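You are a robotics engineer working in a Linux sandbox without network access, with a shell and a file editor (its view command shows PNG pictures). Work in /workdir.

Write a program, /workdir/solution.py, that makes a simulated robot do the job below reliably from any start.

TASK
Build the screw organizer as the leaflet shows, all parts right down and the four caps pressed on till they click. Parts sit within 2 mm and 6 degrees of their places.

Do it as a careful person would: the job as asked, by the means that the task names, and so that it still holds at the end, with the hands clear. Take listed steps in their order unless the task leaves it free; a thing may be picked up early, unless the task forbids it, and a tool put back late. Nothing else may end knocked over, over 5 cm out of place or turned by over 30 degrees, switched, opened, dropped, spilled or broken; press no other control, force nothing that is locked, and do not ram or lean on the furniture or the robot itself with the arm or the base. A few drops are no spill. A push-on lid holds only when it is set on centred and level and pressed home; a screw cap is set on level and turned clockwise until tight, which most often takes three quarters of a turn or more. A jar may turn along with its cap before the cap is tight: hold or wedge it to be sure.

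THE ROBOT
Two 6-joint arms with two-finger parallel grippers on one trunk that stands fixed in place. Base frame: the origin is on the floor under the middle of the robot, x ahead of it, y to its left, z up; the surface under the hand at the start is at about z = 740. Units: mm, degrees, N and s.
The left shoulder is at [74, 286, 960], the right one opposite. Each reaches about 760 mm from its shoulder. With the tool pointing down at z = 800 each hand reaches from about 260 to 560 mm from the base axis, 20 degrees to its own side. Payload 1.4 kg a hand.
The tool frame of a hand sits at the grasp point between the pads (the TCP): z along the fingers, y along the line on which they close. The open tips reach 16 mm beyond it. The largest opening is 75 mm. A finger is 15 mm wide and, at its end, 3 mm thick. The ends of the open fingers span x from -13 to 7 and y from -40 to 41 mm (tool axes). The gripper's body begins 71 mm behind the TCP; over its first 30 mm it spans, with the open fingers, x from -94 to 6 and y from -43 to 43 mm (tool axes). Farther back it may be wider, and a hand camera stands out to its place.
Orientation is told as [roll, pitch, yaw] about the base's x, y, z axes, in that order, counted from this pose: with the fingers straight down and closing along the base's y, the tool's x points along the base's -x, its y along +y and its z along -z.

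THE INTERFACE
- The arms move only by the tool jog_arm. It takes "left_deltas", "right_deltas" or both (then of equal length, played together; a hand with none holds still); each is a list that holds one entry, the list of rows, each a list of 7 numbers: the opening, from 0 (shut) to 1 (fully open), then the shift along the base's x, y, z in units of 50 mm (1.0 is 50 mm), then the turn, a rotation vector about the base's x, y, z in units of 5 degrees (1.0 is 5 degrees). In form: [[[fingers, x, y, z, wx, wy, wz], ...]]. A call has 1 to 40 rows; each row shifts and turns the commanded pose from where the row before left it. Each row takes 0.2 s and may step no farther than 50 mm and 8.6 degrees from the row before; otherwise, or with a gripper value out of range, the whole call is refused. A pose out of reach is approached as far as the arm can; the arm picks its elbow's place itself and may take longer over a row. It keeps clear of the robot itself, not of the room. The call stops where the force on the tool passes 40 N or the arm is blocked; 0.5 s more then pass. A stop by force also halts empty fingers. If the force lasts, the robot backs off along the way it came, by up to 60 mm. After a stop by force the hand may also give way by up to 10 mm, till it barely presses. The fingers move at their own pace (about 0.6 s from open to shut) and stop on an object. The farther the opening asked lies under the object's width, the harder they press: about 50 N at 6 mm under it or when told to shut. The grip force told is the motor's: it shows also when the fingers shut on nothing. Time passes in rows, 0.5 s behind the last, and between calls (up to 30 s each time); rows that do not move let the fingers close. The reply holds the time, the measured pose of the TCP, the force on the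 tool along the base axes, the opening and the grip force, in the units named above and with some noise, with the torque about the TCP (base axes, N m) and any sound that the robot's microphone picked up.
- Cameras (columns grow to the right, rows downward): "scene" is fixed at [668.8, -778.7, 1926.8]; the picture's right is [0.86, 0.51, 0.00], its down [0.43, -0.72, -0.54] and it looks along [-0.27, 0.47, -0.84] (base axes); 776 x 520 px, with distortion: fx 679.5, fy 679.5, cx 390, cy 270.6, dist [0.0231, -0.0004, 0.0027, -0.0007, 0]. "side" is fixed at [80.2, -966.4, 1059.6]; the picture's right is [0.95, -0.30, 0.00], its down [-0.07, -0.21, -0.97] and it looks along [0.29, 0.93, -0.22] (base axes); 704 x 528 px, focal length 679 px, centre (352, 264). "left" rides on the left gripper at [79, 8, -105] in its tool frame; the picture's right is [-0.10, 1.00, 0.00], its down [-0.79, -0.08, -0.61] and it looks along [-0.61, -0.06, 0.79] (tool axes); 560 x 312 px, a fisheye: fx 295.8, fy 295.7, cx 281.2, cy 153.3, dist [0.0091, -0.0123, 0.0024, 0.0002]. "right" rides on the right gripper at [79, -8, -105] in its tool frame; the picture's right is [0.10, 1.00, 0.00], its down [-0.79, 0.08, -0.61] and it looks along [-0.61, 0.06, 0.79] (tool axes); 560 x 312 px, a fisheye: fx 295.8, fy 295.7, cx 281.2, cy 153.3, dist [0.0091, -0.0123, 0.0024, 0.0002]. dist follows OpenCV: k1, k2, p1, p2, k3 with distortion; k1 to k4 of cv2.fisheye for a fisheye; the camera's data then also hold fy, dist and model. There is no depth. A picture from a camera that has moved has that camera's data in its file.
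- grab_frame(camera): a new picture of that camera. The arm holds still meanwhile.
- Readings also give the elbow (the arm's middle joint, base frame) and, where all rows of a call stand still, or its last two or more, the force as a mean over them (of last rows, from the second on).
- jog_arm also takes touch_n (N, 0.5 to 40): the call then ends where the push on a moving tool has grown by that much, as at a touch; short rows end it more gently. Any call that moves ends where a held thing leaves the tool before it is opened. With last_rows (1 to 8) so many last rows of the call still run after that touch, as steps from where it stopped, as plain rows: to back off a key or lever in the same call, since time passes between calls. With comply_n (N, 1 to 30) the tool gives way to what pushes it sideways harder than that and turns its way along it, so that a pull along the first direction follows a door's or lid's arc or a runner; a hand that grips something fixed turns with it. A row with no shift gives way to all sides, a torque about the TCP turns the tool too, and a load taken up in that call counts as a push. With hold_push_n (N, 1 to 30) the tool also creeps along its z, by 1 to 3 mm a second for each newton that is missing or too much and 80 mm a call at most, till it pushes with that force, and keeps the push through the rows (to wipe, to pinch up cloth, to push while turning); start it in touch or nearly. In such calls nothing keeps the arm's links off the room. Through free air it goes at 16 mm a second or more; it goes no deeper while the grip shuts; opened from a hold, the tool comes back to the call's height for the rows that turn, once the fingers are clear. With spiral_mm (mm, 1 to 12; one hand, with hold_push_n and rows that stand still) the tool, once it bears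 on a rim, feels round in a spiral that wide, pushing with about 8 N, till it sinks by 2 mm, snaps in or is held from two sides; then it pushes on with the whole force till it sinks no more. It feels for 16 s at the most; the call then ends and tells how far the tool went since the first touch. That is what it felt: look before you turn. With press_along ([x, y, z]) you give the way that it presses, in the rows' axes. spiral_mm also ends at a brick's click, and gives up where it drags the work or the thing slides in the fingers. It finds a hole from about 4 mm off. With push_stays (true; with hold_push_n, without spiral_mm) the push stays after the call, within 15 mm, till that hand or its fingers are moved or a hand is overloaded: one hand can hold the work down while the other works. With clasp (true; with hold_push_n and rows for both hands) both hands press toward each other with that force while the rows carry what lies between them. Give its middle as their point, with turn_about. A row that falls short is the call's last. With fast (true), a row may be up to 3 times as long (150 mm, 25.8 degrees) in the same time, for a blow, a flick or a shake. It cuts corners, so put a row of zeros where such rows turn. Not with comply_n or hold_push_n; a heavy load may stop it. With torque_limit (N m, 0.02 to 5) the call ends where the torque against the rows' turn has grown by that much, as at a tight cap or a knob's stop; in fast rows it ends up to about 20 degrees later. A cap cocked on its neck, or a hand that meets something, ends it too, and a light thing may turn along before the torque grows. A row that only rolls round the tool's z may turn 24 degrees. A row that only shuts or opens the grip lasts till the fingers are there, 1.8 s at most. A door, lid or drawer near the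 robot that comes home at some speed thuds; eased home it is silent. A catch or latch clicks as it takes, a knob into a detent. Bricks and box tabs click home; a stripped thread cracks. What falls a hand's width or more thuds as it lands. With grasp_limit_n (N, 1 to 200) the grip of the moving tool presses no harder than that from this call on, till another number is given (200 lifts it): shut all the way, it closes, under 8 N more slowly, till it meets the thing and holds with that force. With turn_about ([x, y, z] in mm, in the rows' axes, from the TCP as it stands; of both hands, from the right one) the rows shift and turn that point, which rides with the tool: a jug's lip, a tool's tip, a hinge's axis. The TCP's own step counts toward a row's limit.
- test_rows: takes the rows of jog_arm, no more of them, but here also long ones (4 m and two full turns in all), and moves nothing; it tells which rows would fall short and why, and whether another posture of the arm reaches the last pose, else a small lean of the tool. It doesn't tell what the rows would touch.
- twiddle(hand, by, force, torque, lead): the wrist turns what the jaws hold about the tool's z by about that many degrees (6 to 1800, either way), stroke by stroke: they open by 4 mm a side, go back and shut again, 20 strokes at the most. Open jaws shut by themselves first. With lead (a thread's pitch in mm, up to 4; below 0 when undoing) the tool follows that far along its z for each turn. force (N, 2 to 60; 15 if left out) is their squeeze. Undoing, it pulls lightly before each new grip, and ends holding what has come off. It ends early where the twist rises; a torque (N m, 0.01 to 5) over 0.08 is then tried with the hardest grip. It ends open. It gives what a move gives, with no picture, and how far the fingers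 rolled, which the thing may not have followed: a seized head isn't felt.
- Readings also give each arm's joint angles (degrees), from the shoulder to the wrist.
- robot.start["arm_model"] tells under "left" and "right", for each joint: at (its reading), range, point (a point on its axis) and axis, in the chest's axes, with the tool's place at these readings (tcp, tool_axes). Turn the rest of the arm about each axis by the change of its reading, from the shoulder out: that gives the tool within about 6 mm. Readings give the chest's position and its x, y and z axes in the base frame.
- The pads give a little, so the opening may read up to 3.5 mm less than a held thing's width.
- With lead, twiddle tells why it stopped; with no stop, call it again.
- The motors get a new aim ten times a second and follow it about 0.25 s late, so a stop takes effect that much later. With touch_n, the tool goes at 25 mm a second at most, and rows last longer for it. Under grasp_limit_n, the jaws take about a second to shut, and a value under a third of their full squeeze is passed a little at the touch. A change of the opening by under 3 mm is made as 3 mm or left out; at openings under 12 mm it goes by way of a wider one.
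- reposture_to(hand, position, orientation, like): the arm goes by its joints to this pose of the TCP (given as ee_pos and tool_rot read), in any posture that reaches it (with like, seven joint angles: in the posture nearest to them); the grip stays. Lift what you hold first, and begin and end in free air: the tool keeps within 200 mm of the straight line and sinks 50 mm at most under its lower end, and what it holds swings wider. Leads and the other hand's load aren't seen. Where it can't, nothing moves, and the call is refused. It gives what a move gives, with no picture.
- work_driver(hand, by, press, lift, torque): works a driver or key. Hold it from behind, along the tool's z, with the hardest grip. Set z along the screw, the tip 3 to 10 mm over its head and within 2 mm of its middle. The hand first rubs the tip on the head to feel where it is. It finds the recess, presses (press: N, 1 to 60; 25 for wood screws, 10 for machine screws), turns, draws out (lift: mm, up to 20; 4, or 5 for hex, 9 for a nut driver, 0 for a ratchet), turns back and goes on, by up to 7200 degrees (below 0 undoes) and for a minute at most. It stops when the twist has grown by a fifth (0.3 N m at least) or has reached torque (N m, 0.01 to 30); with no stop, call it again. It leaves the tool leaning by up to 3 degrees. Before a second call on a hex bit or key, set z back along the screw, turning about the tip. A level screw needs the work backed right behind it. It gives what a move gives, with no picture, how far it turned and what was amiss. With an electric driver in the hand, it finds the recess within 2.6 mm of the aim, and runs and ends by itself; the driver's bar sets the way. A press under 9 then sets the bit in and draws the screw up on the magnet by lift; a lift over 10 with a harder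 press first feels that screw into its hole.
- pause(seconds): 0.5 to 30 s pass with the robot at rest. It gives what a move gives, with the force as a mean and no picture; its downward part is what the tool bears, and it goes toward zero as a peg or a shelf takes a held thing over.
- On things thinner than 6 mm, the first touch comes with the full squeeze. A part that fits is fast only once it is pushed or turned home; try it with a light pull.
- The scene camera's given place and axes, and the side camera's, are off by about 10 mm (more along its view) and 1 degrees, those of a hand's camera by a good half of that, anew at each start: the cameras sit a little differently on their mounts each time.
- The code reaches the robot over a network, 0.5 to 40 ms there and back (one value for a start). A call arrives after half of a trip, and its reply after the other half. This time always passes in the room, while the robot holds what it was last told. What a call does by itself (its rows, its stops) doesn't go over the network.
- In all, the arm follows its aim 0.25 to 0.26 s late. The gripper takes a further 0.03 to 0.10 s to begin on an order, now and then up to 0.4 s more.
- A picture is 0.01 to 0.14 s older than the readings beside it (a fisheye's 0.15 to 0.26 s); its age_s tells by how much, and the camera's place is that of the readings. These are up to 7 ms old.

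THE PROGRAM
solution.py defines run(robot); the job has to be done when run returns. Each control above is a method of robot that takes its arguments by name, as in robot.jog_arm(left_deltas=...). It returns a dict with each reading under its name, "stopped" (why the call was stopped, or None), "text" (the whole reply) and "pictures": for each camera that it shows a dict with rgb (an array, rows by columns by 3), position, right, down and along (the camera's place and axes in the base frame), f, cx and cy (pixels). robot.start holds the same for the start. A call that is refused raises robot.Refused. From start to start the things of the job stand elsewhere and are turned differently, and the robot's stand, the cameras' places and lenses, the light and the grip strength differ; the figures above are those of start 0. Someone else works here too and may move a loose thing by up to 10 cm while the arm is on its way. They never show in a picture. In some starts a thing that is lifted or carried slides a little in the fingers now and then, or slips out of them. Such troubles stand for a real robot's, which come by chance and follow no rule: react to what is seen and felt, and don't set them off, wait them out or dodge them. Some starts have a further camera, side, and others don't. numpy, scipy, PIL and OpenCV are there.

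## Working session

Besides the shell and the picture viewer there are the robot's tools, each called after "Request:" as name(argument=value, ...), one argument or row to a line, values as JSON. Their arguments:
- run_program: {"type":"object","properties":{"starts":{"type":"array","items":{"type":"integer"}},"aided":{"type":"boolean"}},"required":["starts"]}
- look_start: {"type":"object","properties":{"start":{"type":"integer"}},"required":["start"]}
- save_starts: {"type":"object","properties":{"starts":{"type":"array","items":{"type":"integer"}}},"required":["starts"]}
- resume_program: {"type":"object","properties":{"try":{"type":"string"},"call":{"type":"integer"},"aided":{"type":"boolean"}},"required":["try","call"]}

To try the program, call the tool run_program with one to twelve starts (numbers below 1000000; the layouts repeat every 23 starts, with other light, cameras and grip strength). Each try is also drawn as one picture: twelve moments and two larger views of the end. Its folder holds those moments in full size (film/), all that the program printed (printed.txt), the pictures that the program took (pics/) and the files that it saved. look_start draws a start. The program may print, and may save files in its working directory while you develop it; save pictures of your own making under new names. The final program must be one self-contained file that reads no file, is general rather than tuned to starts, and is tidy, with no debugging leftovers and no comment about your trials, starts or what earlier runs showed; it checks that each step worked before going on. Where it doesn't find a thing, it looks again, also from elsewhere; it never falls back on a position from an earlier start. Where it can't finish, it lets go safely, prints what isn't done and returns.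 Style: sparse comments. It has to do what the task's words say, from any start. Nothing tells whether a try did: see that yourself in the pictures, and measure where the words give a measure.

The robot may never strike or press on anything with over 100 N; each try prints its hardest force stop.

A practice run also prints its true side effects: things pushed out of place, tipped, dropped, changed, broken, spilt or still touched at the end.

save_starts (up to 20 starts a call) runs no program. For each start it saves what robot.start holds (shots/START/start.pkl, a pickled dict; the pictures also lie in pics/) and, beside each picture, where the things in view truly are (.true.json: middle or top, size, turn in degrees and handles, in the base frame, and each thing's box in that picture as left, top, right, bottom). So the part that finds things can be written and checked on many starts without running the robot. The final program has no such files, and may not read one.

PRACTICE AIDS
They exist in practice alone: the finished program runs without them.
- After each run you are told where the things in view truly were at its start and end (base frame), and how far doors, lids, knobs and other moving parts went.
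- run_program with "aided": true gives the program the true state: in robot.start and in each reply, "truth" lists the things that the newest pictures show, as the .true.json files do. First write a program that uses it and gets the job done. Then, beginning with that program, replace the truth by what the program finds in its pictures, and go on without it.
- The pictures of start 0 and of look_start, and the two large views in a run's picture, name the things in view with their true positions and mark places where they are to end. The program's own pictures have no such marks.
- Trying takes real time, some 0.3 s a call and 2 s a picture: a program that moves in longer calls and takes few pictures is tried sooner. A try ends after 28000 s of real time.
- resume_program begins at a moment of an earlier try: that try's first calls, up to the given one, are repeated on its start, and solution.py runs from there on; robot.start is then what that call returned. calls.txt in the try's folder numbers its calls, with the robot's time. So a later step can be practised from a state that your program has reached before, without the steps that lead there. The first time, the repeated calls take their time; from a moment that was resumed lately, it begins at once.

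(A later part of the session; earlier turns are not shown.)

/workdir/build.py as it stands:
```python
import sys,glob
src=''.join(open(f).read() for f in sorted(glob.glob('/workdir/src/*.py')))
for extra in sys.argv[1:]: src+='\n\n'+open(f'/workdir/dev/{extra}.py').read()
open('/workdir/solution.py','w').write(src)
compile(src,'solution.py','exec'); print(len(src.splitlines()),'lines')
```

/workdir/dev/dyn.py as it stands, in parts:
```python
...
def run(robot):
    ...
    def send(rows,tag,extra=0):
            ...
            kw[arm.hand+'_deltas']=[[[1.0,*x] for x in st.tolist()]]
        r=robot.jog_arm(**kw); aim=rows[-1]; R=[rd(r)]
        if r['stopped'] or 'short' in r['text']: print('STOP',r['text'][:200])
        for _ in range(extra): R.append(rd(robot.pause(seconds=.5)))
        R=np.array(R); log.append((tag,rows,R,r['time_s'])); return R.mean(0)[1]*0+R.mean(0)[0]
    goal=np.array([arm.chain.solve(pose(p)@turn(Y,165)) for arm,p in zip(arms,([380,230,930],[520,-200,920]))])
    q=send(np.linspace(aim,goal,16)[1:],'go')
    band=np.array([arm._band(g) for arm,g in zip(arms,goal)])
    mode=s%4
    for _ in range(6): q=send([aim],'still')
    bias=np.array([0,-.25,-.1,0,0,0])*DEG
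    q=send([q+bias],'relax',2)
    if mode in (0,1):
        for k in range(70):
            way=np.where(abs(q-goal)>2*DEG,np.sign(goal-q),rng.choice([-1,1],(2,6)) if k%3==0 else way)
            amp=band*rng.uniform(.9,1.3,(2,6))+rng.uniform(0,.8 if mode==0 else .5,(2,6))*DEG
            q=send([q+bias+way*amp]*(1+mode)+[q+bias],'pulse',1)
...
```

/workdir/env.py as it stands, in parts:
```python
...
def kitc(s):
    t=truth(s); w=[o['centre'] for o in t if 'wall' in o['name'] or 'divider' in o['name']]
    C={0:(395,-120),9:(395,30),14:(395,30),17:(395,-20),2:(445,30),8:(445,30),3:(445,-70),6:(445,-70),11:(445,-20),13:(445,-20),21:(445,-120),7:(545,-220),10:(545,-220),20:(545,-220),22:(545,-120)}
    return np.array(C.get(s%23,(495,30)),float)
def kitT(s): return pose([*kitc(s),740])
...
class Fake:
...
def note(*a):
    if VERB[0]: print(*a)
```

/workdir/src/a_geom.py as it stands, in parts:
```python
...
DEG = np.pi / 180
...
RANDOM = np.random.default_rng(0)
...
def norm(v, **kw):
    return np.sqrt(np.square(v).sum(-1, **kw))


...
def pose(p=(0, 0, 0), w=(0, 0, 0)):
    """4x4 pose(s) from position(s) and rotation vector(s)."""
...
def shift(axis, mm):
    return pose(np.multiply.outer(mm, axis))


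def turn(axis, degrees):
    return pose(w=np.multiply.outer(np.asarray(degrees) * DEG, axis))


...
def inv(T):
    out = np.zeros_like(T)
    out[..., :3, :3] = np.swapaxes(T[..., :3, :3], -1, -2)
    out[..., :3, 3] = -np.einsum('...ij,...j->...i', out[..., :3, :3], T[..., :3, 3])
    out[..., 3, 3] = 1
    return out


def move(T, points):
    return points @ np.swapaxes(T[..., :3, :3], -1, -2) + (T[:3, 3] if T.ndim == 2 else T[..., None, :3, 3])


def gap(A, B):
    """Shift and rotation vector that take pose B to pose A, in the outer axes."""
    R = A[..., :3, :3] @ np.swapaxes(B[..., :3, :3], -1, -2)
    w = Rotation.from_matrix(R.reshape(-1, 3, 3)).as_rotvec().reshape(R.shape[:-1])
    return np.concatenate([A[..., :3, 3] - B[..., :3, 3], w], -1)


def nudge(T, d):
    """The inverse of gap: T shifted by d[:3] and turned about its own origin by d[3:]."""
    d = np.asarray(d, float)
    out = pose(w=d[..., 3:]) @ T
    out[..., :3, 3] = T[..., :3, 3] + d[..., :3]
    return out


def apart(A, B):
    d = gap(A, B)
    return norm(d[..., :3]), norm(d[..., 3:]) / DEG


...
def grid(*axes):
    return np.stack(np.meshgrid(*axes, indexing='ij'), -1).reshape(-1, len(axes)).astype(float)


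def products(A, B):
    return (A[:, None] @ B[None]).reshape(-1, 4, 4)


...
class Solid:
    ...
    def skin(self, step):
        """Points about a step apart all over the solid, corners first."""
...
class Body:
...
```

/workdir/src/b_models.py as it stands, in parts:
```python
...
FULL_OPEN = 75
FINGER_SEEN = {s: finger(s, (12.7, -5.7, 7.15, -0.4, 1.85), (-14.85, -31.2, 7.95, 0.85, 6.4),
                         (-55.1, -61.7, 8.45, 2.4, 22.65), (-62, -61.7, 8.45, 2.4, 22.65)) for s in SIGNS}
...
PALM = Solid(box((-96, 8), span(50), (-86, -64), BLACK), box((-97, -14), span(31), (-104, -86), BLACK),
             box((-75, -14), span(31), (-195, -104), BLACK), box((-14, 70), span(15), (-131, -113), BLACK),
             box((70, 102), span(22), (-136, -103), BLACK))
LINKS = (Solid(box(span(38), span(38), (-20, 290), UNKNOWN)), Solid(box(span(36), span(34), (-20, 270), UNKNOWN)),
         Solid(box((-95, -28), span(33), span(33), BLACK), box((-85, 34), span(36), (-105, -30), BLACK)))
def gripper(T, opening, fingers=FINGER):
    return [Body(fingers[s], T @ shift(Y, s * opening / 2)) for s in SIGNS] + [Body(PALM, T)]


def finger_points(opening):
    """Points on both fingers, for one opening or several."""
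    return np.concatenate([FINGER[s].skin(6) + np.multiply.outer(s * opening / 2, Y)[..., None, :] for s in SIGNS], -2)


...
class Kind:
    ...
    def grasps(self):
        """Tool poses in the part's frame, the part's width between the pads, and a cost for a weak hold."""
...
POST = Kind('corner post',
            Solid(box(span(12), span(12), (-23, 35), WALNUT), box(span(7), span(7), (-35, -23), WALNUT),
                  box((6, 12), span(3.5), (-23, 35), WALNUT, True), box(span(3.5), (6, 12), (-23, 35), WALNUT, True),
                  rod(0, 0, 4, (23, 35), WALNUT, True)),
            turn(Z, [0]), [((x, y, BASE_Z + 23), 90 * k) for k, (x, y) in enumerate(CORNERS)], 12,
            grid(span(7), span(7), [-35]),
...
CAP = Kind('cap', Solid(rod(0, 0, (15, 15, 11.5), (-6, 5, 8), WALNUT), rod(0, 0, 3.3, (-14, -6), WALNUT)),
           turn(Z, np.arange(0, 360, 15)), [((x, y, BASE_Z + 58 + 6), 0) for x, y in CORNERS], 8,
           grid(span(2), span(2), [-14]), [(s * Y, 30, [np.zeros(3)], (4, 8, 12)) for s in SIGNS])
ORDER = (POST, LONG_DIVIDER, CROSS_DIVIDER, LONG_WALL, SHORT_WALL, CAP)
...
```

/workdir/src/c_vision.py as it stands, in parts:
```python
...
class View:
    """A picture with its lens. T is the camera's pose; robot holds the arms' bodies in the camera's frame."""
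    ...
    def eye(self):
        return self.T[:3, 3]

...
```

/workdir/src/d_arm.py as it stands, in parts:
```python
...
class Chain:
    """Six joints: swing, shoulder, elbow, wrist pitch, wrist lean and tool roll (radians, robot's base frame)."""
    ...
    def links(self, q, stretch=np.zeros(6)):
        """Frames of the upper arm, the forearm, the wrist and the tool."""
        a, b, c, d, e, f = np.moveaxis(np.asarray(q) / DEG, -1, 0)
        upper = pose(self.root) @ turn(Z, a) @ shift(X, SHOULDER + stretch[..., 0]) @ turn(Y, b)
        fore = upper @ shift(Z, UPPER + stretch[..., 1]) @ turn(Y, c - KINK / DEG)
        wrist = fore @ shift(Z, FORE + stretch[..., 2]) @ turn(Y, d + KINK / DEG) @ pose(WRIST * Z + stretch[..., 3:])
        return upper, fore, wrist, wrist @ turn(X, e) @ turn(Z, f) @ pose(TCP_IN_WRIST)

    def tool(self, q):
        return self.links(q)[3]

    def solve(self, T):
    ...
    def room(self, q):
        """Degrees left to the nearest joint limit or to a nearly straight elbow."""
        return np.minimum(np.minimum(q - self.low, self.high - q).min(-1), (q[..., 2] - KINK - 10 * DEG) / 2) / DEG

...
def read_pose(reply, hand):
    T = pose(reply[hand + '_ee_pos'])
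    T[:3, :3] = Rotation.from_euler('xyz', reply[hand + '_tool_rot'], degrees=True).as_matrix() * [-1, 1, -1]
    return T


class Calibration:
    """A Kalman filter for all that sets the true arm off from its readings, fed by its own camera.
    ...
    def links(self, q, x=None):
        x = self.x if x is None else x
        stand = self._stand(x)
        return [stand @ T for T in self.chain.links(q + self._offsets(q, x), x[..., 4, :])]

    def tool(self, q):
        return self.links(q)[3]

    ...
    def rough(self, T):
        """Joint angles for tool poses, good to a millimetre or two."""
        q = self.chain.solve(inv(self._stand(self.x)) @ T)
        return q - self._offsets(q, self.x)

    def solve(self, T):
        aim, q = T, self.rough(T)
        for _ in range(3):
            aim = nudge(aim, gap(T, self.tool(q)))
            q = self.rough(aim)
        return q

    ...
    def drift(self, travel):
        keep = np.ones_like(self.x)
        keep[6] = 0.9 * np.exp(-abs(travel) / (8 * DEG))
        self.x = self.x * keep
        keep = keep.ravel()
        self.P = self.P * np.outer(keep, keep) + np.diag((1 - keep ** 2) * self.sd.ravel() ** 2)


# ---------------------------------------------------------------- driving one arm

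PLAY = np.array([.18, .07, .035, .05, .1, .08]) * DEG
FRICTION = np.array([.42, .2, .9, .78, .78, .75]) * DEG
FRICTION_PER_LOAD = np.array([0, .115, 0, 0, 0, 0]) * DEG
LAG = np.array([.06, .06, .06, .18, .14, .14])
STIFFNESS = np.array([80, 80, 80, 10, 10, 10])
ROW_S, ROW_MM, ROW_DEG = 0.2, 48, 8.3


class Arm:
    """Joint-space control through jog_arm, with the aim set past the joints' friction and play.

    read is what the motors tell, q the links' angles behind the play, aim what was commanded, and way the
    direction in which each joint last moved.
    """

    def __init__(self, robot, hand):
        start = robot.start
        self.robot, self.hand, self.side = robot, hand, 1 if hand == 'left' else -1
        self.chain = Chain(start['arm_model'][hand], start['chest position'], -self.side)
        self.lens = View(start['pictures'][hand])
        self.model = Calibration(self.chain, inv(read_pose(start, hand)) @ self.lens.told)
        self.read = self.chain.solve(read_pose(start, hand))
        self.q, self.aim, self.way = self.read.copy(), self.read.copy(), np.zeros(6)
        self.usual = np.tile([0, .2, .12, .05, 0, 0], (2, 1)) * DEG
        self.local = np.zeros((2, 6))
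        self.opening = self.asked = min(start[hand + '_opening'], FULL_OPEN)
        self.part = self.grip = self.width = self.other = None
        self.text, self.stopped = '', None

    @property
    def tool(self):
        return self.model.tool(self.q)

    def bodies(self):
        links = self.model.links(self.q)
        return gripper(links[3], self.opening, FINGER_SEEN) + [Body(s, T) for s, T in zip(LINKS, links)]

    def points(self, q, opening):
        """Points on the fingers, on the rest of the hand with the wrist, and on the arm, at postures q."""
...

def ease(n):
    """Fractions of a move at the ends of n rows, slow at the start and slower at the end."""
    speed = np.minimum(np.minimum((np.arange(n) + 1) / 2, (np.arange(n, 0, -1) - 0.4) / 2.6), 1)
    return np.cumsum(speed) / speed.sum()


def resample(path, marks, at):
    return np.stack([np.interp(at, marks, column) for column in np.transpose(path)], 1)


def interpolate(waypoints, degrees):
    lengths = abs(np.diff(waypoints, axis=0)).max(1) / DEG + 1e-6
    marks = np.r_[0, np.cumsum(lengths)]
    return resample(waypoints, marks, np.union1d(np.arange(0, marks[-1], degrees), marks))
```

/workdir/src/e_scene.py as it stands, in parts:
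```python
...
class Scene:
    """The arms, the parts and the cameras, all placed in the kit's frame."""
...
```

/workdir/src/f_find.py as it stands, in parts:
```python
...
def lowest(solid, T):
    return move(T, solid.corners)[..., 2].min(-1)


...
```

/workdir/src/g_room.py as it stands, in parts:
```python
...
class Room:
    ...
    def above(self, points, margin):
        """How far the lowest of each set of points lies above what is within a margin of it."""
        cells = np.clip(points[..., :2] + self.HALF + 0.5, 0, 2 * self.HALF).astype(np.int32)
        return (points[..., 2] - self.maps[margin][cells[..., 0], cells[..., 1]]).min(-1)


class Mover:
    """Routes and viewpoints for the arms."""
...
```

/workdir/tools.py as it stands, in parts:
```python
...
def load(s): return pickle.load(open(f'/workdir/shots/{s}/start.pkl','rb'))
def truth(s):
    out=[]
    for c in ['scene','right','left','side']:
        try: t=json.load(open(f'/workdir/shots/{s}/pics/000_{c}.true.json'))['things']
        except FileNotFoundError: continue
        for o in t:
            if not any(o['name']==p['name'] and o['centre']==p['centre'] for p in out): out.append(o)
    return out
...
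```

```bash
cd /workdir && python3 - <<'EOF'
s=open('dev/dyn.py').read()
s=s[:s.index("    mode=s%4")]+'''    def probe(tag):
        c=aim.copy(); out=[]
        for w in (1,-1):
            q=send([c+w*1.5*DEG,c+w*3*DEG]+[c+w*3*DEG]*3,'p'); out.append((aim-q)/DEG)
        send([c],'p'); note(tag,'centre',(out[0]+out[1]).ravel()/2,'band',(out[0]-out[1]).ravel()/2)
    def cart(d):
        return np.array([arm.chain.solve(nudge(arm.chain.tool(a),d)) for arm,a in zip(arms,aim)])
    probe('start'); probe('again')
    for k in range(30): send([cart(np.repeat([.04,.04*DEG],3))],'t')
    probe('30 tiny calls'); probe('again')
    for k in range(2): send([cart(-np.repeat([.02,.02*DEG],3)*(i+1)) for i in range(30)],'t')
    probe('60 tiny rows'); probe('again')
    for k in range(30): send([aim],'t')
    probe('still'); probe('again')
    for n in range(2):
        for k in range(20): send([goal+rng.normal(size=(2,6))*.5*DEG],'t')
        send([goal],'t'); probe('random'); probe('again')
'''
open('dev/dyn2.py','w').write(s)
EOF
python3 build.py log dyn2
```

```text
1588 lines
```

Request:
run_program(
  starts=[4],
)

```text
start 4: the program crashed; ended at 5 s after 3 calls; force stops 0; side effects: none; picture: runs/010_start4/film.png
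truly, at the start (base frame, mm): corner post middle [338.0, 320.0, 775.0], turned -65.0 degrees; corner post middle [352.0, 206.0, 775.0], turned -60.0 degrees; corner post middle [670.0, 218.0, 752.0], turned 93.0 degrees; corner post middle [647.0, 275.0, 775.0], turned 43.0 degrees; long wall middle [582.0, 340.0, 778.0], turned -90.0 degrees; long wall middle [524.0, 340.0, 778.0], turned -90.0 degrees; short wall middle [466.0, 340.0, 778.0], turned -90.0 degrees; short wall middle [408.0, 340.0, 778.0], turned -90.0 degrees; long divider middle [524.0, -280.0, 777.0], turned -90.0 degrees; cross divider middle [408.0, -280.0, 775.0], turned -90.0 degrees; long divider middle [582.0, -280.0, 777.0], turned -90.0 degrees; cross divider middle [466.0, -280.0, 775.0], turned -90.0 degrees; post cap middle [363.0, -202.0, 751.0], turned 139.0 degrees; post cap middle [470.0, -182.0, 760.0], turned -104.0 degrees; post cap middle [524.0, -138.0, 762.0], turned -90.0 degrees; post cap middle [633.0, -106.0, 751.0], turned -135.0 degrees
truly, at the end (base frame, mm): corner post middle [338.0, 320.0, 775.0], turned -65.0 degrees; corner post middle [352.0, 206.0, 775.0], turned -60.0 degrees; corner post middle [670.0, 218.0, 752.0], turned 93.0 degrees; corner post middle [647.0, 275.0, 775.0], turned 43.0 degrees; long wall middle [582.0, 340.0, 778.0], turned -90.0 degrees; long wall middle [524.0, 340.0, 778.0], turned -90.0 degrees; short wall middle [466.0, 340.0, 778.0], turned -90.0 degrees; short wall middle [408.0, 340.0, 778.0], turned -90.0 degrees; long divider middle [524.0, -280.0, 777.0], turned -90.0 degrees; cross divider middle [408.0, -280.0, 775.0], turned -90.0 degrees; long divider middle [582.0, -280.0, 777.0], turned -90.0 degrees; cross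 divider middle [466.0, -280.0, 775.0], turned -90.0 degrees; post cap middle [363.0, -202.0, 751.0], turned 139.0 degrees; post cap middle [470.0, -182.0, 760.0], turned -104.0 degrees; post cap middle [524.0, -138.0, 762.0], turned -90.0 degrees; post cap middle [633.0, -106.0, 751.0], turned -135.0 degrees
Traceback (most recent call last):
  File "solution.py", line 1579, in run
    probe('start'); probe('again')
    ~~~~~^^^^^^^^^
  File "solution.py", line 1575, in probe
    q=send([c+w*1.5*DEG,c+w*3*DEG]+[c+w*3*DEG]*3,'p'); out.append((aim-q)/DEG)
  File "solution.py", line 1565, in send
    r=robot.jog_arm(**kw); aim=rows[-1]; R=[rd(r)]
Refused: row 1 steps farther than a row can; nothing moved
```

```bash
cd /workdir && cat runs/010_start4/dev.txt
```

```text
(no output)
```

```bash
cd /workdir && sed -i "s/send(\[c+w\*1.5\*DEG,c+w\*3\*DEG\]+/send(list(np.linspace(aim,c+w*3*DEG,5)[1:])+/; s/send(\[c\],'p'); note/send(np.linspace(aim,c,3)[1:],'p'); note/" dev/dyn2.py && python3 build.py log dyn2
```

```text
1588 lines
```

Request:
run_program(
  starts=[4],
)

```text
start 4: the program ran to its end; ended at 152 s after 141 calls; force stops 0; side effects: none; picture: runs/011_start4/film.png
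truly, at the start (base frame, mm): corner post middle [338.0, 320.0, 775.0], turned -65.0 degrees; corner post middle [352.0, 206.0, 775.0], turned -60.0 degrees; corner post middle [670.0, 218.0, 752.0], turned 93.0 degrees; corner post middle [647.0, 275.0, 775.0], turned 43.0 degrees; long wall middle [582.0, 340.0, 778.0], turned -90.0 degrees; long wall middle [524.0, 340.0, 778.0], turned -90.0 degrees; short wall middle [466.0, 340.0, 778.0], turned -90.0 degrees; short wall middle [408.0, 340.0, 778.0], turned -90.0 degrees; long divider middle [524.0, -280.0, 777.0], turned -90.0 degrees; cross divider middle [408.0, -280.0, 775.0], turned -90.0 degrees; long divider middle [582.0, -280.0, 777.0], turned -90.0 degrees; cross divider middle [466.0, -280.0, 775.0], turned -90.0 degrees; post cap middle [363.0, -202.0, 751.0], turned 139.0 degrees; post cap middle [470.0, -182.0, 760.0], turned -104.0 degrees; post cap middle [524.0, -138.0, 762.0], turned -90.0 degrees; post cap middle [633.0, -106.0, 751.0], turned -135.0 degrees
truly, at the end (base frame, mm): corner post middle [338.0, 320.0, 775.0], turned -65.0 degrees; corner post middle [352.0, 206.0, 775.0], turned -60.0 degrees; corner post middle [670.0, 218.0, 752.0], turned 93.0 degrees; corner post middle [647.0, 275.0, 775.0], turned 43.0 degrees; long wall middle [582.0, 340.0, 778.0], turned -90.0 degrees; long wall middle [524.0, 340.0, 778.0], turned -90.0 degrees; short wall middle [466.0, 340.0, 778.0], turned -90.0 degrees; short wall middle [408.0, 340.0, 778.0], turned -90.0 degrees; long divider middle [524.0, -280.0, 777.0], turned -90.0 degrees; cross divider middle [408.0, -280.0, 775.0], turned -90.0 degrees; long divider middle [582.0, -280.0, 777.0], turned -90.0 degrees; cross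 divider middle [466.0, -280.0, 775.0], turned -90.0 degrees; post cap middle [363.0, -202.0, 751.0], turned 139.0 degrees; post cap middle [470.0, -182.0, 760.0], turned -104.0 degrees; post cap middle [524.0, -138.0, 762.0], turned -90.0 degrees; post cap middle [633.0, -106.0, 751.0], turned -135.0 degrees
```

```bash
cd /workdir && cat runs/011_start4/dev.txt
```

```text
start centre [-0.06 -0.25 -0.16  0.05 -0.1   0.05 -0.03 -0.47  0.77 -0.52 -0.07 -0.  ] band [0.36 0.99 0.74 0.98 0.5  0.76 0.29 1.6  0.32 1.02 0.74 0.4 ]
again centre [ 0.02 -0.26  0.38 -0.3  -0.23 -0.16 -0.06 -0.17  0.25 -0.21 -0.02 -0.16] band [ 0.38  1.12  0.91  0.89  0.67  0.77  0.33  1.88 -0.28  1.4   0.79  0.77]
30 tiny calls centre [ 0.31 -0.2  -0.34  0.32 -0.1   0.23  0.14  0.89 -2.14  1.19 -0.15  0.14] band [0.44 1.22 0.71 1.07 0.68 0.8  0.25 1.12 1.36 0.42 0.63 0.75]
again centre [ 0.16  0.01 -0.54  0.25 -0.19 -0.01  0.    0.53 -1.27  0.68 -0.12  0.01] band [0.46 1.06 0.85 1.07 0.74 0.91 0.39 1.53 0.6  0.69 0.8  0.68]
60 tiny rows centre [ 0.01 -0.08 -0.31  0.18 -0.08 -0.07  0.05 -0.51  0.61 -0.17  0.07  0.08] band [0.46 0.98 0.91 1.03 0.75 0.94 0.2  1.31 0.95 0.46 0.65 0.5 ]
again centre [ 0.02 -0.11 -0.13  0.06  0.02  0.18 -0.02  0.13 -0.06  0.08 -0.09 -0.07] band [0.38 1.09 0.91 0.98 0.68 0.73 0.27 1.01 1.14 0.52 0.66 0.65]
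still centre [ 0.04 -0.18 -0.03 -0.11 -0.05  0.01 -0.02 -0.04 -0.57  0.06 -0.01 -0.  ] band [0.3  0.88 1.1  0.88 0.55 0.64 0.34 1.55 0.39 0.75 0.77 0.62]
again centre [-0.02 -0.16 -0.19  0.19 -0.27 -0.1  -0.09  0.03  0.01 -0.19 -0.09 -0.15] band [0.4  1.   1.03 0.99 0.74 0.78 0.23 1.03 1.26 0.58 0.68 0.62]
random centre [ 0.01 -0.33  0.08  0.02 -0.01 -0.07 -0.05  0.02 -0.28  0.05 -0.13 -0.12] band [0.37 1.09 0.75 1.1  0.66 0.76 0.26 1.67 0.08 1.15 0.62 0.65]
again centre [ 0.05 -0.2  -0.13  0.07 -0.09  0.21  0.01 -0.29  0.24 -0.05 -0.07  0.18] band [0.44 0.88 1.29 0.79 0.77 0.69 0.3  1.68 0.48 0.99 0.71 0.56]
random centre [ 0.1  -0.2  -0.15  0.07  0.    0.1  -0.03 -0.18  0.21 -0.12 -0.26  0.05] band [0.31 0.96 0.9  0.83 0.6  0.62 0.35 1.69 0.17 1.19 0.6  0.6 ]
again centre [ 0.23 -0.44  0.18 -0.16 -0.05  0.34 -0.05  0.08 -0.43 -0.04 -0.03 -0.12] band [0.42 1.09 0.8  0.86 0.59 0.82 0.29 1.11 1.02 0.62 0.83 0.68]
```

```bash
cd /workdir && cat > t37.py <<'EOF'
from env import *
start,calls=pickle.load(open('runs/008_start15/log.pkl','rb'))
arms=[Arm(Fake(start),h) for h in ('left','right')]
for i,(n,k,r) in enumerate(calls):
    if isinstance(r,Exception): print(i,n,r); continue
    if r.get('stopped') or 'short' in r.get('text',''):
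        print(i,n,list(k),r['stopped'],[l for l in r['text'].split('\n') if not l.startswith(('left_','right_','chest'))])
        L=[a.chain.links(a.chain.solve(read_pose(r,a.hand))) for a in arms]
        C=[{'fingers':move(l[3],finger_points(r[a.hand+'_opening'])),'palm':move(l[3],PALM.skin(6)),'wrist':move(l[2],LINKS[2].skin(6)),'fore':move(l[1],LINKS[1].skin(8))} for l,a in zip(L,arms)]
        for a in C[0]: print(a,{b:round(cKDTree(C[0][a]).query(C[1][b])[0].min()) for b in C[1]})
        print(L[0][3],L[1][3],inv(L[0][3])@L[1][3],sep='\n')
EOF
python3 t37.py
```

```text
26 jog_arm ['right_deltas'] None ['time_s: 82.6', 'right hand out of reach, approached as far as the arm can: row 38 (row 38: the arm would meet the other arm; short by 17.0 mm and 1.0 degrees)', "right joints allow a turn about the tool's z of: [10.0, -20.0]"]
fingers {'fingers': 2, 'palm': 1, 'wrist': 63, 'fore': 147}
palm {'fingers': 11, 'palm': 1, 'wrist': 23, 'fore': 125}
wrist {'fingers': 84, 'palm': 50, 'wrist': 18, 'fore': 100}
fore {'fingers': 130, 'palm': 75, 'wrist': 45, 'fore': 102}
[[  0.55   0.78   0.29 643.8 ]
 [  0.75  -0.31  -0.58  20.3 ]
 [ -0.36   0.54  -0.76 798.2 ]
 [  0.     0.     0.     1.  ]]
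[[   0.29   -0.72    0.64  620.4 ]
 [  -0.87   -0.47   -0.14 -110.1 ]
 [   0.4    -0.51   -0.76  840.4 ]
 [   0.      0.      0.      1.  ]]
[[  -0.64   -0.57    0.52 -125.97]
 [   0.72   -0.69    0.13   45.68]
 [   0.29    0.46    0.84   37.13]
 [   0.      0.      0.      1.  ]]
27 reposture_to it found no way there; nothing moved
```

```bash
cd /workdir
python3 - <<'EOF'
s=open('src/d_arm.py').read()
s=s[:s.index("# ---------------------------------------------------------------- driving one arm")]+'''# ---------------------------------------------------------------- driving one arm

PLAY = np.array([.18, .07, .035, .05, .1, .08]) * DEG
FRICTION = np.array([.34, .18, .9, .75, .75, .7]) * DEG
FRICTION_PER_LOAD = np.array([0, .115, 0, 0, 0, 0]) * DEG
BIAS = np.array([0, -.17, -.14, 0, 0, 0]) * DEG
BIAS_PER_LOAD = np.array([0, 0, 0, 0, -.5, 0]) * DEG
LAG = np.array([.06, .06, .06, .18, .14, .14])
PULSE_YIELD = np.array([.4, .55, .55, .5, .55, .5])
PULSE_SCATTER = np.array([.1, .22, .22, .07, .06, .06]) * DEG
STIFFNESS = np.array([80, 80, 80, 10, 10, 10])
ROW_S, ROW_MM, ROW_DEG = 0.2, 48, 8.3


class Arm:
    """Joint-space control through jog_arm.

    read is what the motors tell, q the links' angles behind the play, and aim what was commanded. To move a
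    joint, its aim is set past its friction; at rest the aim lies where friction holds the joint fast.
    """

    def __init__(self, robot, hand):
        start = robot.start
        self.robot, self.hand, self.side = robot, hand, 1 if hand == 'left' else -1
        self.chain = Chain(start['arm_model'][hand], start['chest position'], -self.side)
        self.lens = View(start['pictures'][hand])
        self.model = Calibration(self.chain, inv(read_pose(start, hand)) @ self.lens.told)
        self.read = self._motors(start)
        self.q, self.aim = self.read.copy(), self.read.copy()
        self.bias, self.friction = BIAS.copy(), FRICTION.copy()
        self.opening = self.asked = min(start[hand + '_opening'], FULL_OPEN)
        self.part = self.grip = self.width = self.other = None
        self.text, self.stopped, self.aim_known = '', None, True

    @property
    def tool(self):
        return self.model.tool(self.q)

    def bodies(self):
        links = self.model.links(self.q)
        opening = self.opening if self.part is None else self.width
        return gripper(links[3], opening, FINGER_SEEN) + [Body(s, T) for s, T in zip(LINKS, links)]

    def points(self, q, opening):
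        """Points on the fingers, on the rest of the hand with the wrist, and on the arm, at postures q."""
        upper, fore, wrist, tool = self.model.links(q)
        return (move(tool, finger_points(opening)),
                np.concatenate([move(tool, PALM.skin(16)), move(wrist, LINKS[2].skin(24))], -2),
                np.concatenate([move(upper, LINKS[0].skin(36)), move(fore, LINKS[1].skin(36))], -2))

    def _motors(self, reply):
        """The motors' angles that agree best with the rounded pose and joint readings."""
        T = read_pose(reply, self.hand)
        q = self.chain.solve(T)
        joints = (np.delete(reply[self.hand + '_joint angles'], 2) - self.chain.zero) * self.chain.sign * DEG
        J = slopes(lambda q: gap(self.chain.tool(q), T) / np.repeat([1, DEG], 3), q) * DEG
        return q + np.linalg.solve(J.T @ J + np.eye(6), np.clip(joints - q, -0.3 * DEG, 0.3 * DEG))

    def take(self, read, path=()):
        """Takes a new reading, reached by way of the given motor angles."""
        before = self.q
        for row in [*path, read]:
            self.q = np.clip(self.q, row - PLAY, row + PLAY)
        self.read = read
        if len(path):
            self.model.drift(self.q - before)
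        if self.part is not None:
            self.part.T = self.tool @ self.grip

    def _lead(self, q, way):
        """How far the aim lies from the motors' angles q while they move that way, or rest (way 0)."""
        load = self.chain.load(q)
        return self.bias + BIAS_PER_LOAD * load + way * (self.friction + FRICTION_PER_LOAD * abs(load))

    def _learn(self, missing, way, rate):
        missing = np.clip(missing, -0.6 * DEG, 0.6 * DEG) * rate
        self.bias = np.clip(self.bias + 0.7 * missing, BIAS - DEG, BIAS + DEG)
        self.friction = np.clip(self.friction + 0.3 * missing * way, 0.65 * FRICTION - 0.1 * DEG, FRICTION + 0.4 * DEG)

    def send(self, aims, **options):
        """Commands a list of joint aims, one to a row, splitting rows that are too long. Gives the new reading."""
        rows, last = [], self.aim
        for aim in np.clip(aims, self.chain.low + 0.01, self.chain.high - 0.01):
            mm, degrees = apart(self.chain.tool(aim), self.chain.tool(last))
            n = int(max(mm / ROW_MM, degrees / ROW_DEG)) + 1
            rows += list(last + np.outer(np.arange(1, n + 1) / n, aim - last))
            last = aim
        self.text, self.stopped = '', None
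        for k in range(0, len(rows), 40):
            poses = self.chain.tool(np.array([self.aim] + rows[k:k + 40]))
            steps = gap(poses[1:], poses[:-1]) / np.repeat([50, 5 * DEG], 3)
            deltas = [[[float(self.asked / FULL_OPEN), *step] for step in steps.tolist()]]
            reply = self.robot.jog_arm(**{self.hand + '_deltas': deltas}, **options)
            self.aim = rows[k:k + 40][-1]
            self.text += reply['text']
            if reply['stopped'] or 'short by' in reply['text']:
                self.stopped, self.aim_known = reply['stopped'] or 'out of reach', False
                self.aim = self._motors(reply)
                note('STOP', self.hand, [l for l in reply['text'].split('\\n') if not l.startswith(('left_', 'right_', 'chest'))])
                break
        for arm in (self, self.other):
            arm.opening = reply[arm.hand + '_opening']
        self.force = np.array(reply.get(self.hand + '_mean force', reply[self.hand + '_ft_force']))
        self.other.take(self.other._motors(reply))
        return self._motors(reply)

    def regain(self):
        """After a stop, the robot's aim is not the one that was sent; in free air it is set anew."""
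        T = self.chain.tool(self.read)
        angles = Rotation.from_matrix(T[:3, :3] * [-1, 1, -1]).as_euler('xyz', degrees=True)
        try:
            reply = self.robot.reposture_to(hand=self.hand, position=T[:3, 3].tolist(), orientation=angles.tolist())
        except self.robot.Refused:
            return
        self.aim, self.aim_known, self.bias = self.read, True, BIAS.copy()
        self.take(self._motors(reply))

    def follow(self, path, free=True, **options):
        """Moves the links along joint angles, one to a row. Unless free, the tool may meet something."""
        path = np.where(abs(np.asarray(path) - self.q).max(0) < 0.1 * DEG, self.q, path)
        steps = np.diff(np.vstack([self.q, path]), axis=0)
        ways = np.array(list(itertools.accumulate(np.sign(steps.round(7)), lambda old, new: np.where(new, new, old))))
        motors = np.where(ways, path + ways * PLAY, self.read)
        aims = motors + self._lead(path, ways) + LAG / ROW_S * np.vstack([steps[1:] + steps[:-1], 0 * steps[:1]]) / 2
        far = abs(motors - self.read).max(0) > 0.6 * DEG
        read = self.send([*aims, aims[-1], aims[-1]] + [motors[-1] + self._lead(path[-1], 0)] * free, **options)
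        far &= free and not self.stopped
        self._learn(far * (motors[-1] - read), ways[-1], 0.45)
        self.take(read, np.where(far, motors + read - motors[-1], read))
        return not self.stopped

    def travel(self, waypoints, **options):
        """A smooth move through joint waypoints."""
        dense = interpolate([self.q, *waypoints], 1.0)
        tool = self.chain.tool(dense)
        mm, degrees = apart(tool[1:], tool[:-1])
        rows = np.r_[0, np.cumsum(np.max([mm / 40, degrees / 7.5, abs(np.diff(dense, axis=0)).max(1) / (9 * DEG)], 0))]
        return self.follow(resample(dense, rows, ease(int(rows[-1] + 2.5)) * rows[-1]), **options)

    def line(self, T, speed=50, free=True):
        """A straight move of the tool to the pose T."""
        d = gap(T, self.tool)
        n = int(max(norm(d[:3]) / speed, norm(d[3:]) / DEG / 15) / ROW_S + 2.5)
        return self.follow(self.model.solve(nudge(self.tool, np.outer(ease(n), d))), free)

    def pulse(self, step):
        """A small step of some joints, by a short push past their friction."""
        way, before = np.sign(step), self.read
        wanted = np.where(way, self.q + step + way * PLAY - before, 0)
        push = before + self._lead(before, way) + wanted / PULSE_YIELD
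        read = self.send([push, push, before + wanted + self._lead(before, 0)])
        stuck = (read - before) * way < 0.03 * DEG
        self._learn(abs(way) * (wanted + before - read) / PULSE_YIELD + stuck * way * 0.15 * DEG, way, 0.55)
        self.take(read, [read])

    def trim(self, errors, tries=8):
        """Small steps of as few joints as will do, until all errors(tool pose) are under 1."""
        for _ in range(tries):
            error = errors(self.tool)
            if abs(error).max() < 1:
                return True
            A, options = slopes(lambda q: errors(self.model.tool(q)), self.q), []
            for use in grid(*[(0, 1)] * 6)[1:]:
                step = -np.linalg.solve((A * use).T @ (A * use) + np.eye(6) / DEG ** 2, (A * use).T @ error)
                scatter = norm(A.T) * use * (PULSE_SCATTER + 0.2 * abs(step))
                options.append((norm(A @ step + error) ** 2 + scatter @ scatter, step))
            step = min(options, key=lambda option: option[0])[1]
            if abs(step).max() > 0.9 * DEG:
                self.follow(self.q + np.outer(ease(3), step))
            else:
                self.pulse(step)
            note('   trim', error, step / DEG)
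            if self.stopped:
                break
        return abs(errors(self.tool)).max() < 1

    def press(self, force, point, rows=3):
        """Pushes with a force through a point, by setting the aim as far off as the joints' springs need."""
        local = move(inv(self.tool), point)
        give = slopes(lambda q: move(self.model.tool(q), local[None])[:, 0], self.q).T @ force / 1000 / STIFFNESS
        aim = self.read + give + self._lead(self.read, np.clip(give / (0.5 * DEG), -1, 1))
        self.take(self.send([*(self.aim + np.outer(np.arange(1, rows + 1) / rows, aim - self.aim)), aim, aim]))

    def rest(self, rows=1):
        aim = self.read + self._lead(self.read, 0)
        self.take(self.send(self.aim + np.outer(np.arange(1, rows + 1) / rows, aim - self.aim)))

    def set_fingers(self, opening, **options):
        self.asked = float(np.clip(opening, 0, FULL_OPEN))
        self.take(self.send([self.aim] * 2, **options))


def slopes(function, q):
    values = function(q + np.vstack([np.zeros(6), np.eye(6) * 1e-4]))
    return (values[1:] - values[0]).T / 1e-4


'''+s[s.index("def ease(n):"):]
open('src/d_arm.py','w').write(s)
EOF
cat > src/h_plan.py <<'EOF'


# ---------------------------------------------------------------- choosing grasps

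NEVER = 1000.0
SPREAD = 16


class Reach:
    """What each grasp of a kind costs one arm at one pose of the part, coming from above and leaving by lift."""

    def __init__(self, arm, kind, T, room, lift):
        G, widths, _ = kind.grasps
        tools, openings = T @ products(kind.twins, G), np.tile(np.minimum(widths + SPREAD, FULL_OPEN), len(kind.twins))
        i = np.flatnonzero((abs(tools[:, 2, 1]) < 0.42) & (tools[:, 2, 2] < 0.05) & (tools[:, 2, 3] > 5))
        q, raised = arm.model.rough(tools[i]), arm.model.rough(shift(Z, lift) @ tools[i])
        free = np.minimum(arm.chain.room(q), arm.chain.room(raised))
        ok = (free > 3) & (abs(q - raised).max(1) < 60 * DEG)
        i, q, free = i[ok], q[ok], free[ok]
        cost = np.full(len(tools), NEVER)
        if len(i):
            fingers, hand, limbs = arm.points(q, openings[i])
            tight, loose = room.above(fingers, 2), room.above(fingers, 5)
            body = np.min([room.above(hand, 9), room.above(limbs, 18) - 10, move(room.kit, hand)[..., 0].min(1) - 125], 0)
            price = (6 / free + 1.5 * np.exp(-np.maximum(tight, 0) / 2) + 0.6 * np.exp(-np.maximum(loose, 0) / 3)
                     + 2 * np.exp(-np.maximum(body, 0) / 8) + 0.8 * (1 + tools[i, 2, 2]) + 12 * tools[i, 2, 1] ** 2)
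            cost[i] = np.where((tight > 0.8) & (body > 4), price, NEVER)
        cost = cost.reshape(len(kind.twins), -1)
        self.cost, self.poses = cost.min(0), T @ kind.twins[cost.argmin(0)]
EOF
cat > t38.py <<'EOF'
from env import *
def world(s):
    sc=Scene(Fake(load(s))); K=kitT(s)
    for a in sc.arms: a.model.kit=K; a.model.x[0]=0
    t=truth(s); posts=[p for p in sc.parts if p.kind is POST]; caps=[p for p in sc.parts if p.kind is CAP]
    for o in t:
        c=np.array(o['centre'])-K[:3,3]; yaw=o.get('turn_deg',o.get('turn',0))
        if 'corner post' in o['name']:
            p=posts.pop(); p.T=pose(c)@turn(Z,yaw)@(np.eye(4) if c[2]>30 else turn(Y,90)@turn(Z,90*RANDOM.integers(4))); p.info=o
        if 'cap' in o['name']:
            p=caps.pop(); p.info=o; sz=o['size']
            p.T=pose(c+[0,0,3])@turn(Z,yaw) if c[2]>21 else pose(c)@turn(Z,yaw)@turn(Y,34)
            if s%23 in (1,13,17,19,15) and c[2]<10 : p.T=pose(c)@turn(X,180)
            p.T=shift(Z,max(0,(9 if c[2]>15 else 0)-lowest(CAP.solid,p.T)))@p.T if c[2]<21 else p.T
    return sc
if __name__=='__main__':
    print(truth(1)[0]); print([ (o['centre'],o['size']) for s in (1,13,17,19,15) for o in truth(s) if 'cap' in o['name']])
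    print([len(k.grasps[0]) for k in ORDER])
EOF
python3 t38.py
```

```text
{'name': 'corner post', 'centre': [335.0, 280.0, 775.0], 'size': [24.0, 24.0, 70.0], 'yaw': -55.0, 'tilt': 0, 'foot_top_z': [740.0, 810.0], 'box': [370, 386, 387, 427]}
[([330.0, -171.0, 751.0], [30.0, 30.0, 22.0]), ([467.0, -167.0, 760.0], [30.0, 30.0, 22.0]), ([524.0, -138.0, 762.0], [30.0, 30.0, 22.0]), ([636.0, -101.0, 751.0], [30.0, 30.0, 22.0]), ([320.0, -181.0, 751.0], [30.0, 30.0, 22.0]), ([416.0, -188.0, 762.0], [30.0, 30.0, 22.0]), ([474.0, -188.0, 762.0], [30.0, 30.0, 22.0]), ([619.0, -167.0, 751.0], [30.0, 30.0, 22.0]), ([224.0, -259.0, 751.0], [30.0, 30.0, 22.0]), ([366.0, -188.0, 762.0], [30.0, 30.0, 22.0]), ([424.0, -188.0, 762.0], [30.0, 30.0, 22.0]), ([531.0, -165.0, 751.0], [30.0, 30.0, 22.0]), ([351.0, -141.0, 751.0], [30.0, 30.0, 22.0]), ([466.0, -138.0, 762.0], [30.0, 30.0, 22.0]), ([524.0, -138.0, 762.0], [30.0, 30.0, 22.0]), ([627.0, -137.0, 751.0], [30.0, 30.0, 22.0]), ([353.0, -184.0, 751.0], [30.0, 30.0, 22.0]), ([466.0, -138.0, 762.0], [30.0, 30.0, 22.0]), ([524.0, -138.0, 762.0], [30.0, 30.0, 22.0]), ([652.0, -78.0, 755.0], [30.0, 30.0, 22.0])]
[748, 988, 920, 1008, 924, 144]
```

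```bash
cd /workdir && cat > t38.py <<'EOF'
from env import *
def world(s):
    sc=Scene(Fake(load(s))); K=kitT(s)
    for a in sc.arms: a.model.kit=K; a.model.x[0]=0
    t=truth(s); posts=[p for p in sc.parts if p.kind is POST]; caps=[p for p in sc.parts if p.kind is CAP]
    for o in t:
        c=np.array(o['centre'])-K[:3,3]; yaw=o['yaw']
        if 'corner post' in o['name']:
            p=posts.pop(); p.T=pose(c)@turn(Z,yaw)@(np.eye(4) if c[2]>30 else turn(Y,90)@turn(Z,90*RANDOM.integers(4))); p.info=o
        if 'cap' in o['name']:
            p=caps.pop(); p.info=o
            p.T=pose(c)@turn(Z,yaw)@turn(Y,o['tilt'])@shift(Z,3)
            p.T=shift(Z,max(0,-lowest(CAP.solid,p.T)))@p.T
    sc.parts=[p for p in sc.parts if p.T is not None]
    return sc
if __name__=='__main__':
  for s in range(23):
    sc=world(s); mv=Mover(sc); out=[]; t0=time.time()
    for kind in ORDER:
        parts=[p for p in sc.parts if p.kind is kind]; gc=kind.grasps[2]
        pick={(a,p):Reach(a,kind,p.T,mv.room(p),25).cost for a in sc.arms for p in parts}
        place={(a,k):Reach(a,kind,S,mv.room(*parts),kind.entry+8).cost for a in sc.arms for k,S in enumerate(kind.sites)}
        D=np.array([[min((pick[a,p]+place[a,k]+gc).min() for a in sc.arms) for k in range(len(kind.sites))] for p in parts])
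        best=min(itertools.permutations(range(len(kind.sites)),len(parts)),key=lambda pm:sum(min(D[i,k],50) for i,k in enumerate(pm)))
        txt=''
        for i,k in enumerate(best):
            p=parts[i]; f=lambda tab,x:''.join(a.hand[0] for a in sc.arms if tab[a,x].min()<NEVER) or '-'
            txt+=' %.1f'%D[i,k] if D[i,k]<NEVER else ' [%s>%s %s]'%(f(pick,p),f(place,k),getattr(p,'info',{}).get('tilt',''))
        for i,k in enumerate(best): parts[i].T=kind.sites[k]
        out.append(txt)
    print(s,kitc(s).astype(int),' |'.join(out),flush=True)
EOF
time python3 t38.py
```

```text
0 [ 395 -120]  1.6 1.4 1.3 1.1 | 0.8 1.1 | 1.1 1.3 | 2.4 1.4 | 1.3 1.1 | 1.9 1.3 1.0 3.2
1 [495  30]  2.1 1.8 0.7 1.2 | 2.1 4.4 | 1.9 2.4 | 1.4 [l>l ] | 1.2 2.5 | [->lr 0] 1.8 2.3 [lr>lr 180]
2 [445  30]  1.5 1.6 [l>lr 90] 0.6 | 1.3 1.7 | 1.7 2.0 | 1.0 2.0 | 0.9 1.6 | [->lr 0] 1.5 1.5 1.1
3 [445 -70]  1.7 1.6 2.9 2.5 | 1.1 1.5 | 1.4 1.6 | 1.3 [l>lr ] | 2.2 1.2 | 1.5 1.3 3.4 0.9
4 [495  30]  1.9 [->lr 90] 1.6 0.7 | 2.1 4.4 | 1.9 2.4 | 1.4 [l>l ] | 1.2 2.5 | 4.5 1.8 1.7 2.1
5 [495  30]  [->lr 0] 1.9 0.8 1.1 | 2.1 4.4 | 1.9 2.4 | 1.4 [l>l ] | 1.2 2.5 | [->lr 0] 1.4 1.7 2.4
6 [445 -70]  [->lr 90] [->lr 90] 1.0 [->lr 90] | 1.1 1.5 | 1.4 1.6 | 1.3 [l>lr ] | 2.2 1.2 | 1.5 [->lr 25] 2.3 1.0
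7 [ 545 -220]  [->r 0] [->r 0] 0.9 0.8 | 2.4 [->r ] | 1.8 2.0 | [->r ] [->- ] | 1.8 2.7 | [->r 34] 1.5 1.9 1.3
8 [445  30]  1.3 1.3 0.6 1.8 | 1.3 1.7 | 1.7 2.0 | 1.0 2.0 | 0.9 1.6 | 2.1 1.5 1.5 1.0
9 [395  30]  1.4 1.6 0.9 1.1 | 1.1 1.3 | 1.7 1.5 | 0.8 1.4 | 1.3 0.8 | 1.6 1.8 1.4 1.4
10 [ 545 -220]  [->r 0] [->r 0] 1.6 0.9 | 2.4 [->r ] | 1.8 2.0 | [->r ] [->- ] | 1.8 2.7 | [->r 34] 1.5 1.9 1.9
11 [445 -20]  1.7 1.3 1.3 1.0 | 1.2 1.6 | 1.5 1.8 | 1.2 2.9 | 1.0 3.0 | [->lr 34] 1.4 1.4 1.0
12 [495  30]  1.5 1.8 [lr>lr 90] 1.3 | 2.1 4.4 | 1.9 2.3 | 1.4 [l>l ] | 1.1 2.5 | [->lr 0] 1.8 1.3 1.4
13 [445 -20]  1.5 1.3 1.8 1.4 | 1.2 1.6 | 1.5 1.8 | 1.2 2.9 | 1.0 3.0 | [->lr 180] 1.2 1.4 2.2
14 [395  30]  1.2 1.5 1.1 1.5 | 1.1 1.3 | 1.7 1.5 | 0.8 1.4 | 0.7 1.4 | 1.5 1.8 1.1 1.8
15 [495  30]  2.0 2.0 1.2 [->lr 90] | 2.1 4.4 | 1.9 2.4 | 1.4 [l>l ] | 1.2 2.5 | [->lr 142] 1.8 1.7 1.2
16 [495  30]  [->lr 90] 1.0 1.3 1.2 | 2.1 4.4 | 1.9 2.3 | 1.4 [l>l ] | 1.1 2.5 | 1.9 1.8 1.3 2.0
17 [395 -20]  1.1 1.3 [->lr 90] 3.1 | 0.9 1.2 | 1.5 1.3 | 1.0 1.7 | 0.8 1.9 | 1.4 1.2 1.3 [r>lr 180]
18 [495  30]  1.8 [l>lr 0] 1.8 0.8 | 2.1 4.4 | 1.9 2.3 | 1.4 [l>l ] | 1.1 2.5 | 1.9 1.8 1.3 2.0
19 [495  30]  1.8 [->lr 90] 1.9 0.7 | 2.1 4.4 | 1.9 2.4 | 1.4 [l>l ] | 1.2 2.5 | 2.1 1.8 1.7 [lr>lr 180]
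20 [ 545 -220]  [->r 0] 2.3 0.9 0.8 | 2.4 [->r ] | 1.8 2.0 | [->r ] [->- ] | 1.7 2.7 | [->r 34] 1.5 1.9 1.2
21 [ 445 -120]  2.5 2.8 1.0 1.0 | 1.1 1.4 | 1.3 1.5 | 2.2 [l>lr ] | 1.6 1.4 | 2.5 1.5 1.3 2.3
22 [ 545 -120]  [->r 90] [l>lr 0] 0.8 1.6 | 2.0 [->lr ] | 1.8 2.1 | [l>lr ] [->- ] | 3.1 [l>lr ] | 2.1 1.5 2.0 2.1
real	0m46.010s
user	0m44.539s
sys	0m1.062s
```

```bash
cd /workdir && cat > t39.py <<'EOF'
from t38 import *
def why(arm,kind,T,room,lift):
    G, widths, _ = kind.grasps
    tools, openings = T @ products(kind.twins, G), np.tile(np.minimum(widths + SPREAD, FULL_OPEN), len(kind.twins))
    i = np.flatnonzero((abs(tools[:, 2, 1]) < 0.42) & (tools[:, 2, 2] < 0.05) & (tools[:, 2, 3] > 5))
    q, raised = arm.model.rough(tools[i]), arm.model.rough(shift(Z, lift) @ tools[i])
    f0=arm.chain.room(q); free = np.minimum(f0, arm.chain.room(raised)); ok=free>3
    s=f'{arm.hand} n {len(i)} ik {(f0>3).sum()} lift {ok.sum()} bestroom {f0.max():.0f}'
    if ok.any():
        fingers, hand, limbs = arm.points(q[ok], openings[i][ok])
        m=np.array([room.above(fingers, 2),room.above(hand, 9), room.above(limbs, 18) - 10]).T
        k=np.argmax(np.minimum(m,10).sum(1)); s+=f' best {m[k]} q {(q[ok][k]/DEG).round()}'
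    print(s)
sc=world(1); a=sc.arms[0]; print(a.chain.low/DEG,a.chain.high/DEG, load(1)['arm_model']['left']['range'])
for s,kind,j in ((1,CAP,0),(5,POST,0),(4,POST,1),(6,POST,0),(6,POST,1),(6,POST,3),(7,POST,0),(7,POST,1),(7,CAP,0),(22,POST,0),(6,CAP,1),(17,POST,2)):
    sc=world(s); mv=Mover(sc); p=[p for p in sc.parts if p.kind is kind][j]; print(s,p.info['centre'],p.info['yaw'],p.info['tilt'],p.T[:3,3])
    for a in sc.arms: why(a,kind,p.T,mv.room(p),25)
EOF
python3 t39.py
```

```text
[-173.  -88.    2.  -88.  -84. -118.] [148. 118. 175.  88.  84. 118.] [[-148.0, 173.0], [-88.0, 118.0], [0.0, 0.0], [2.0, 175.0], [-88.0, 88.0], [2.0, 178.0], [-118.0, 118.0]]
1 [636.0, -101.0, 751.0] 52.0 0 [ 141. -131.   14.]
left n 1872 ik 82 lift 82 bestroom 22 best [  6.38 -43.86  13.53] q [-38.  76.  49.  -6. -13.  -7.]
right n 1872 ik 216 lift 214 bestroom 35 best [ 7.52 42.39 12.85] q [19. 72. 40. 37. -2. -3.]
5 [651.0, 367.0, 775.0] 137.0 0 [156. 337.  35.]
left n 416 ik 64 lift 64 bestroom 34 best [33.   -1.34 12.  ] q [  0.  59.  62.  23. -31. -37.]
right n 416 ik 0 lift 0 bestroom -5
4 [670.0, 218.0, 752.0] 93.0 90 [175. 188.  12.]
left n 202 ik 0 lift 0 bestroom -5
right n 202 ik 0 lift 0 bestroom -5
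6 [603.0, 158.0, 752.0] 92.0 90 [158. 228.  12.]
left n 202 ik 4 lift 4 bestroom 5 best [-20.   -21.36  14.57] q [-3. 81. 32. 57. 60. 81.]
right n 202 ik 0 lift 0 bestroom -5
6 [609.0, 220.0, 752.0] 64.0 90 [164. 290.  12.]
left n 202 ik 41 lift 39 bestroom 10 best [ 1.37 -4.79 13.25] q [-16.  75.  38.  56. -44. -77.]
right n 202 ik 0 lift 0 bestroom -5
6 [277.0, 296.0, 752.0] -170.0 90 [-168.  366.   12.]
left n 202 ik 47 lift 46 bestroom 50 best [-24.65  -2.58  17.16] q [  2.  34. 122.  39.   2.  -8.]
right n 202 ik 16 lift 16 bestroom 9 best [   3.84 -213.09  -52.84] q [85. 84. 40. 10. 69. 44.]
7 [678.0, 43.0, 775.0] 84.0 0 [133. 263.  35.]
left n 416 ik 24 lift 24 bestroom 28 best [  7.77 -34.84   1.99] q [-26.  64.  65.  -8. -18. -11.]
right n 416 ik 16 lift 16 bestroom 12 best [ -4.58 -68.53  14.24] q [ 38.  80.  43. -14.  42.  14.]
7 [718.0, 123.0, 775.0] 177.0 0 [173. 343.  35.]
left n 416 ik 24 lift 24 bestroom 26 best [ 49.29 -40.35   2.1 ] q [-18.  66.  61.  -7. -13.  -8.]
right n 416 ik 0 lift 0 bestroom -5
7 [670.0, -321.0, 751.0] 174.0 34 [ 123.33 -100.82   13.49]
left n 1032 ik 0 lift 0 bestroom -5
right n 1032 ik 192 lift 192 bestroom 37 best [ 0.63 21.47 12.2 ] q [-2. 68. 52. 25.  3.  4.]
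22 [699.0, 54.0, 752.0] 72.0 90 [154. 174.  12.]
left n 202 ik 0 lift 0 bestroom -5
right n 202 ik 0 lift 0 bestroom -5
6 [485.0, -215.0, 760.0] -173.0 25 [  38.74 -145.15   22.72]
left n 1608 ik 102 lift 102 bestroom 29 best [-1.95 11.84 12.87] q [-49.  73.  45.  19.  16.  53.]
right n 1608 ik 588 lift 588 bestroom 50 best [-1.11 15.45 18.33] q [ 12.  30. 123.  -4. -12. -70.]
17 [207.0, 302.0, 752.0] -93.0 90 [-188.  322.   12.]
left n 202 ik 137 lift 137 bestroom 45 best [-121.    -72.     31.61] q [ 21.   5. 161.  14.  -0. -66.]
right n 202 ik 35 lift 35 bestroom 36 best [-133.17  -98.74   13.11] q [ 75.  74.  38.  37.  -6. -10.]
```

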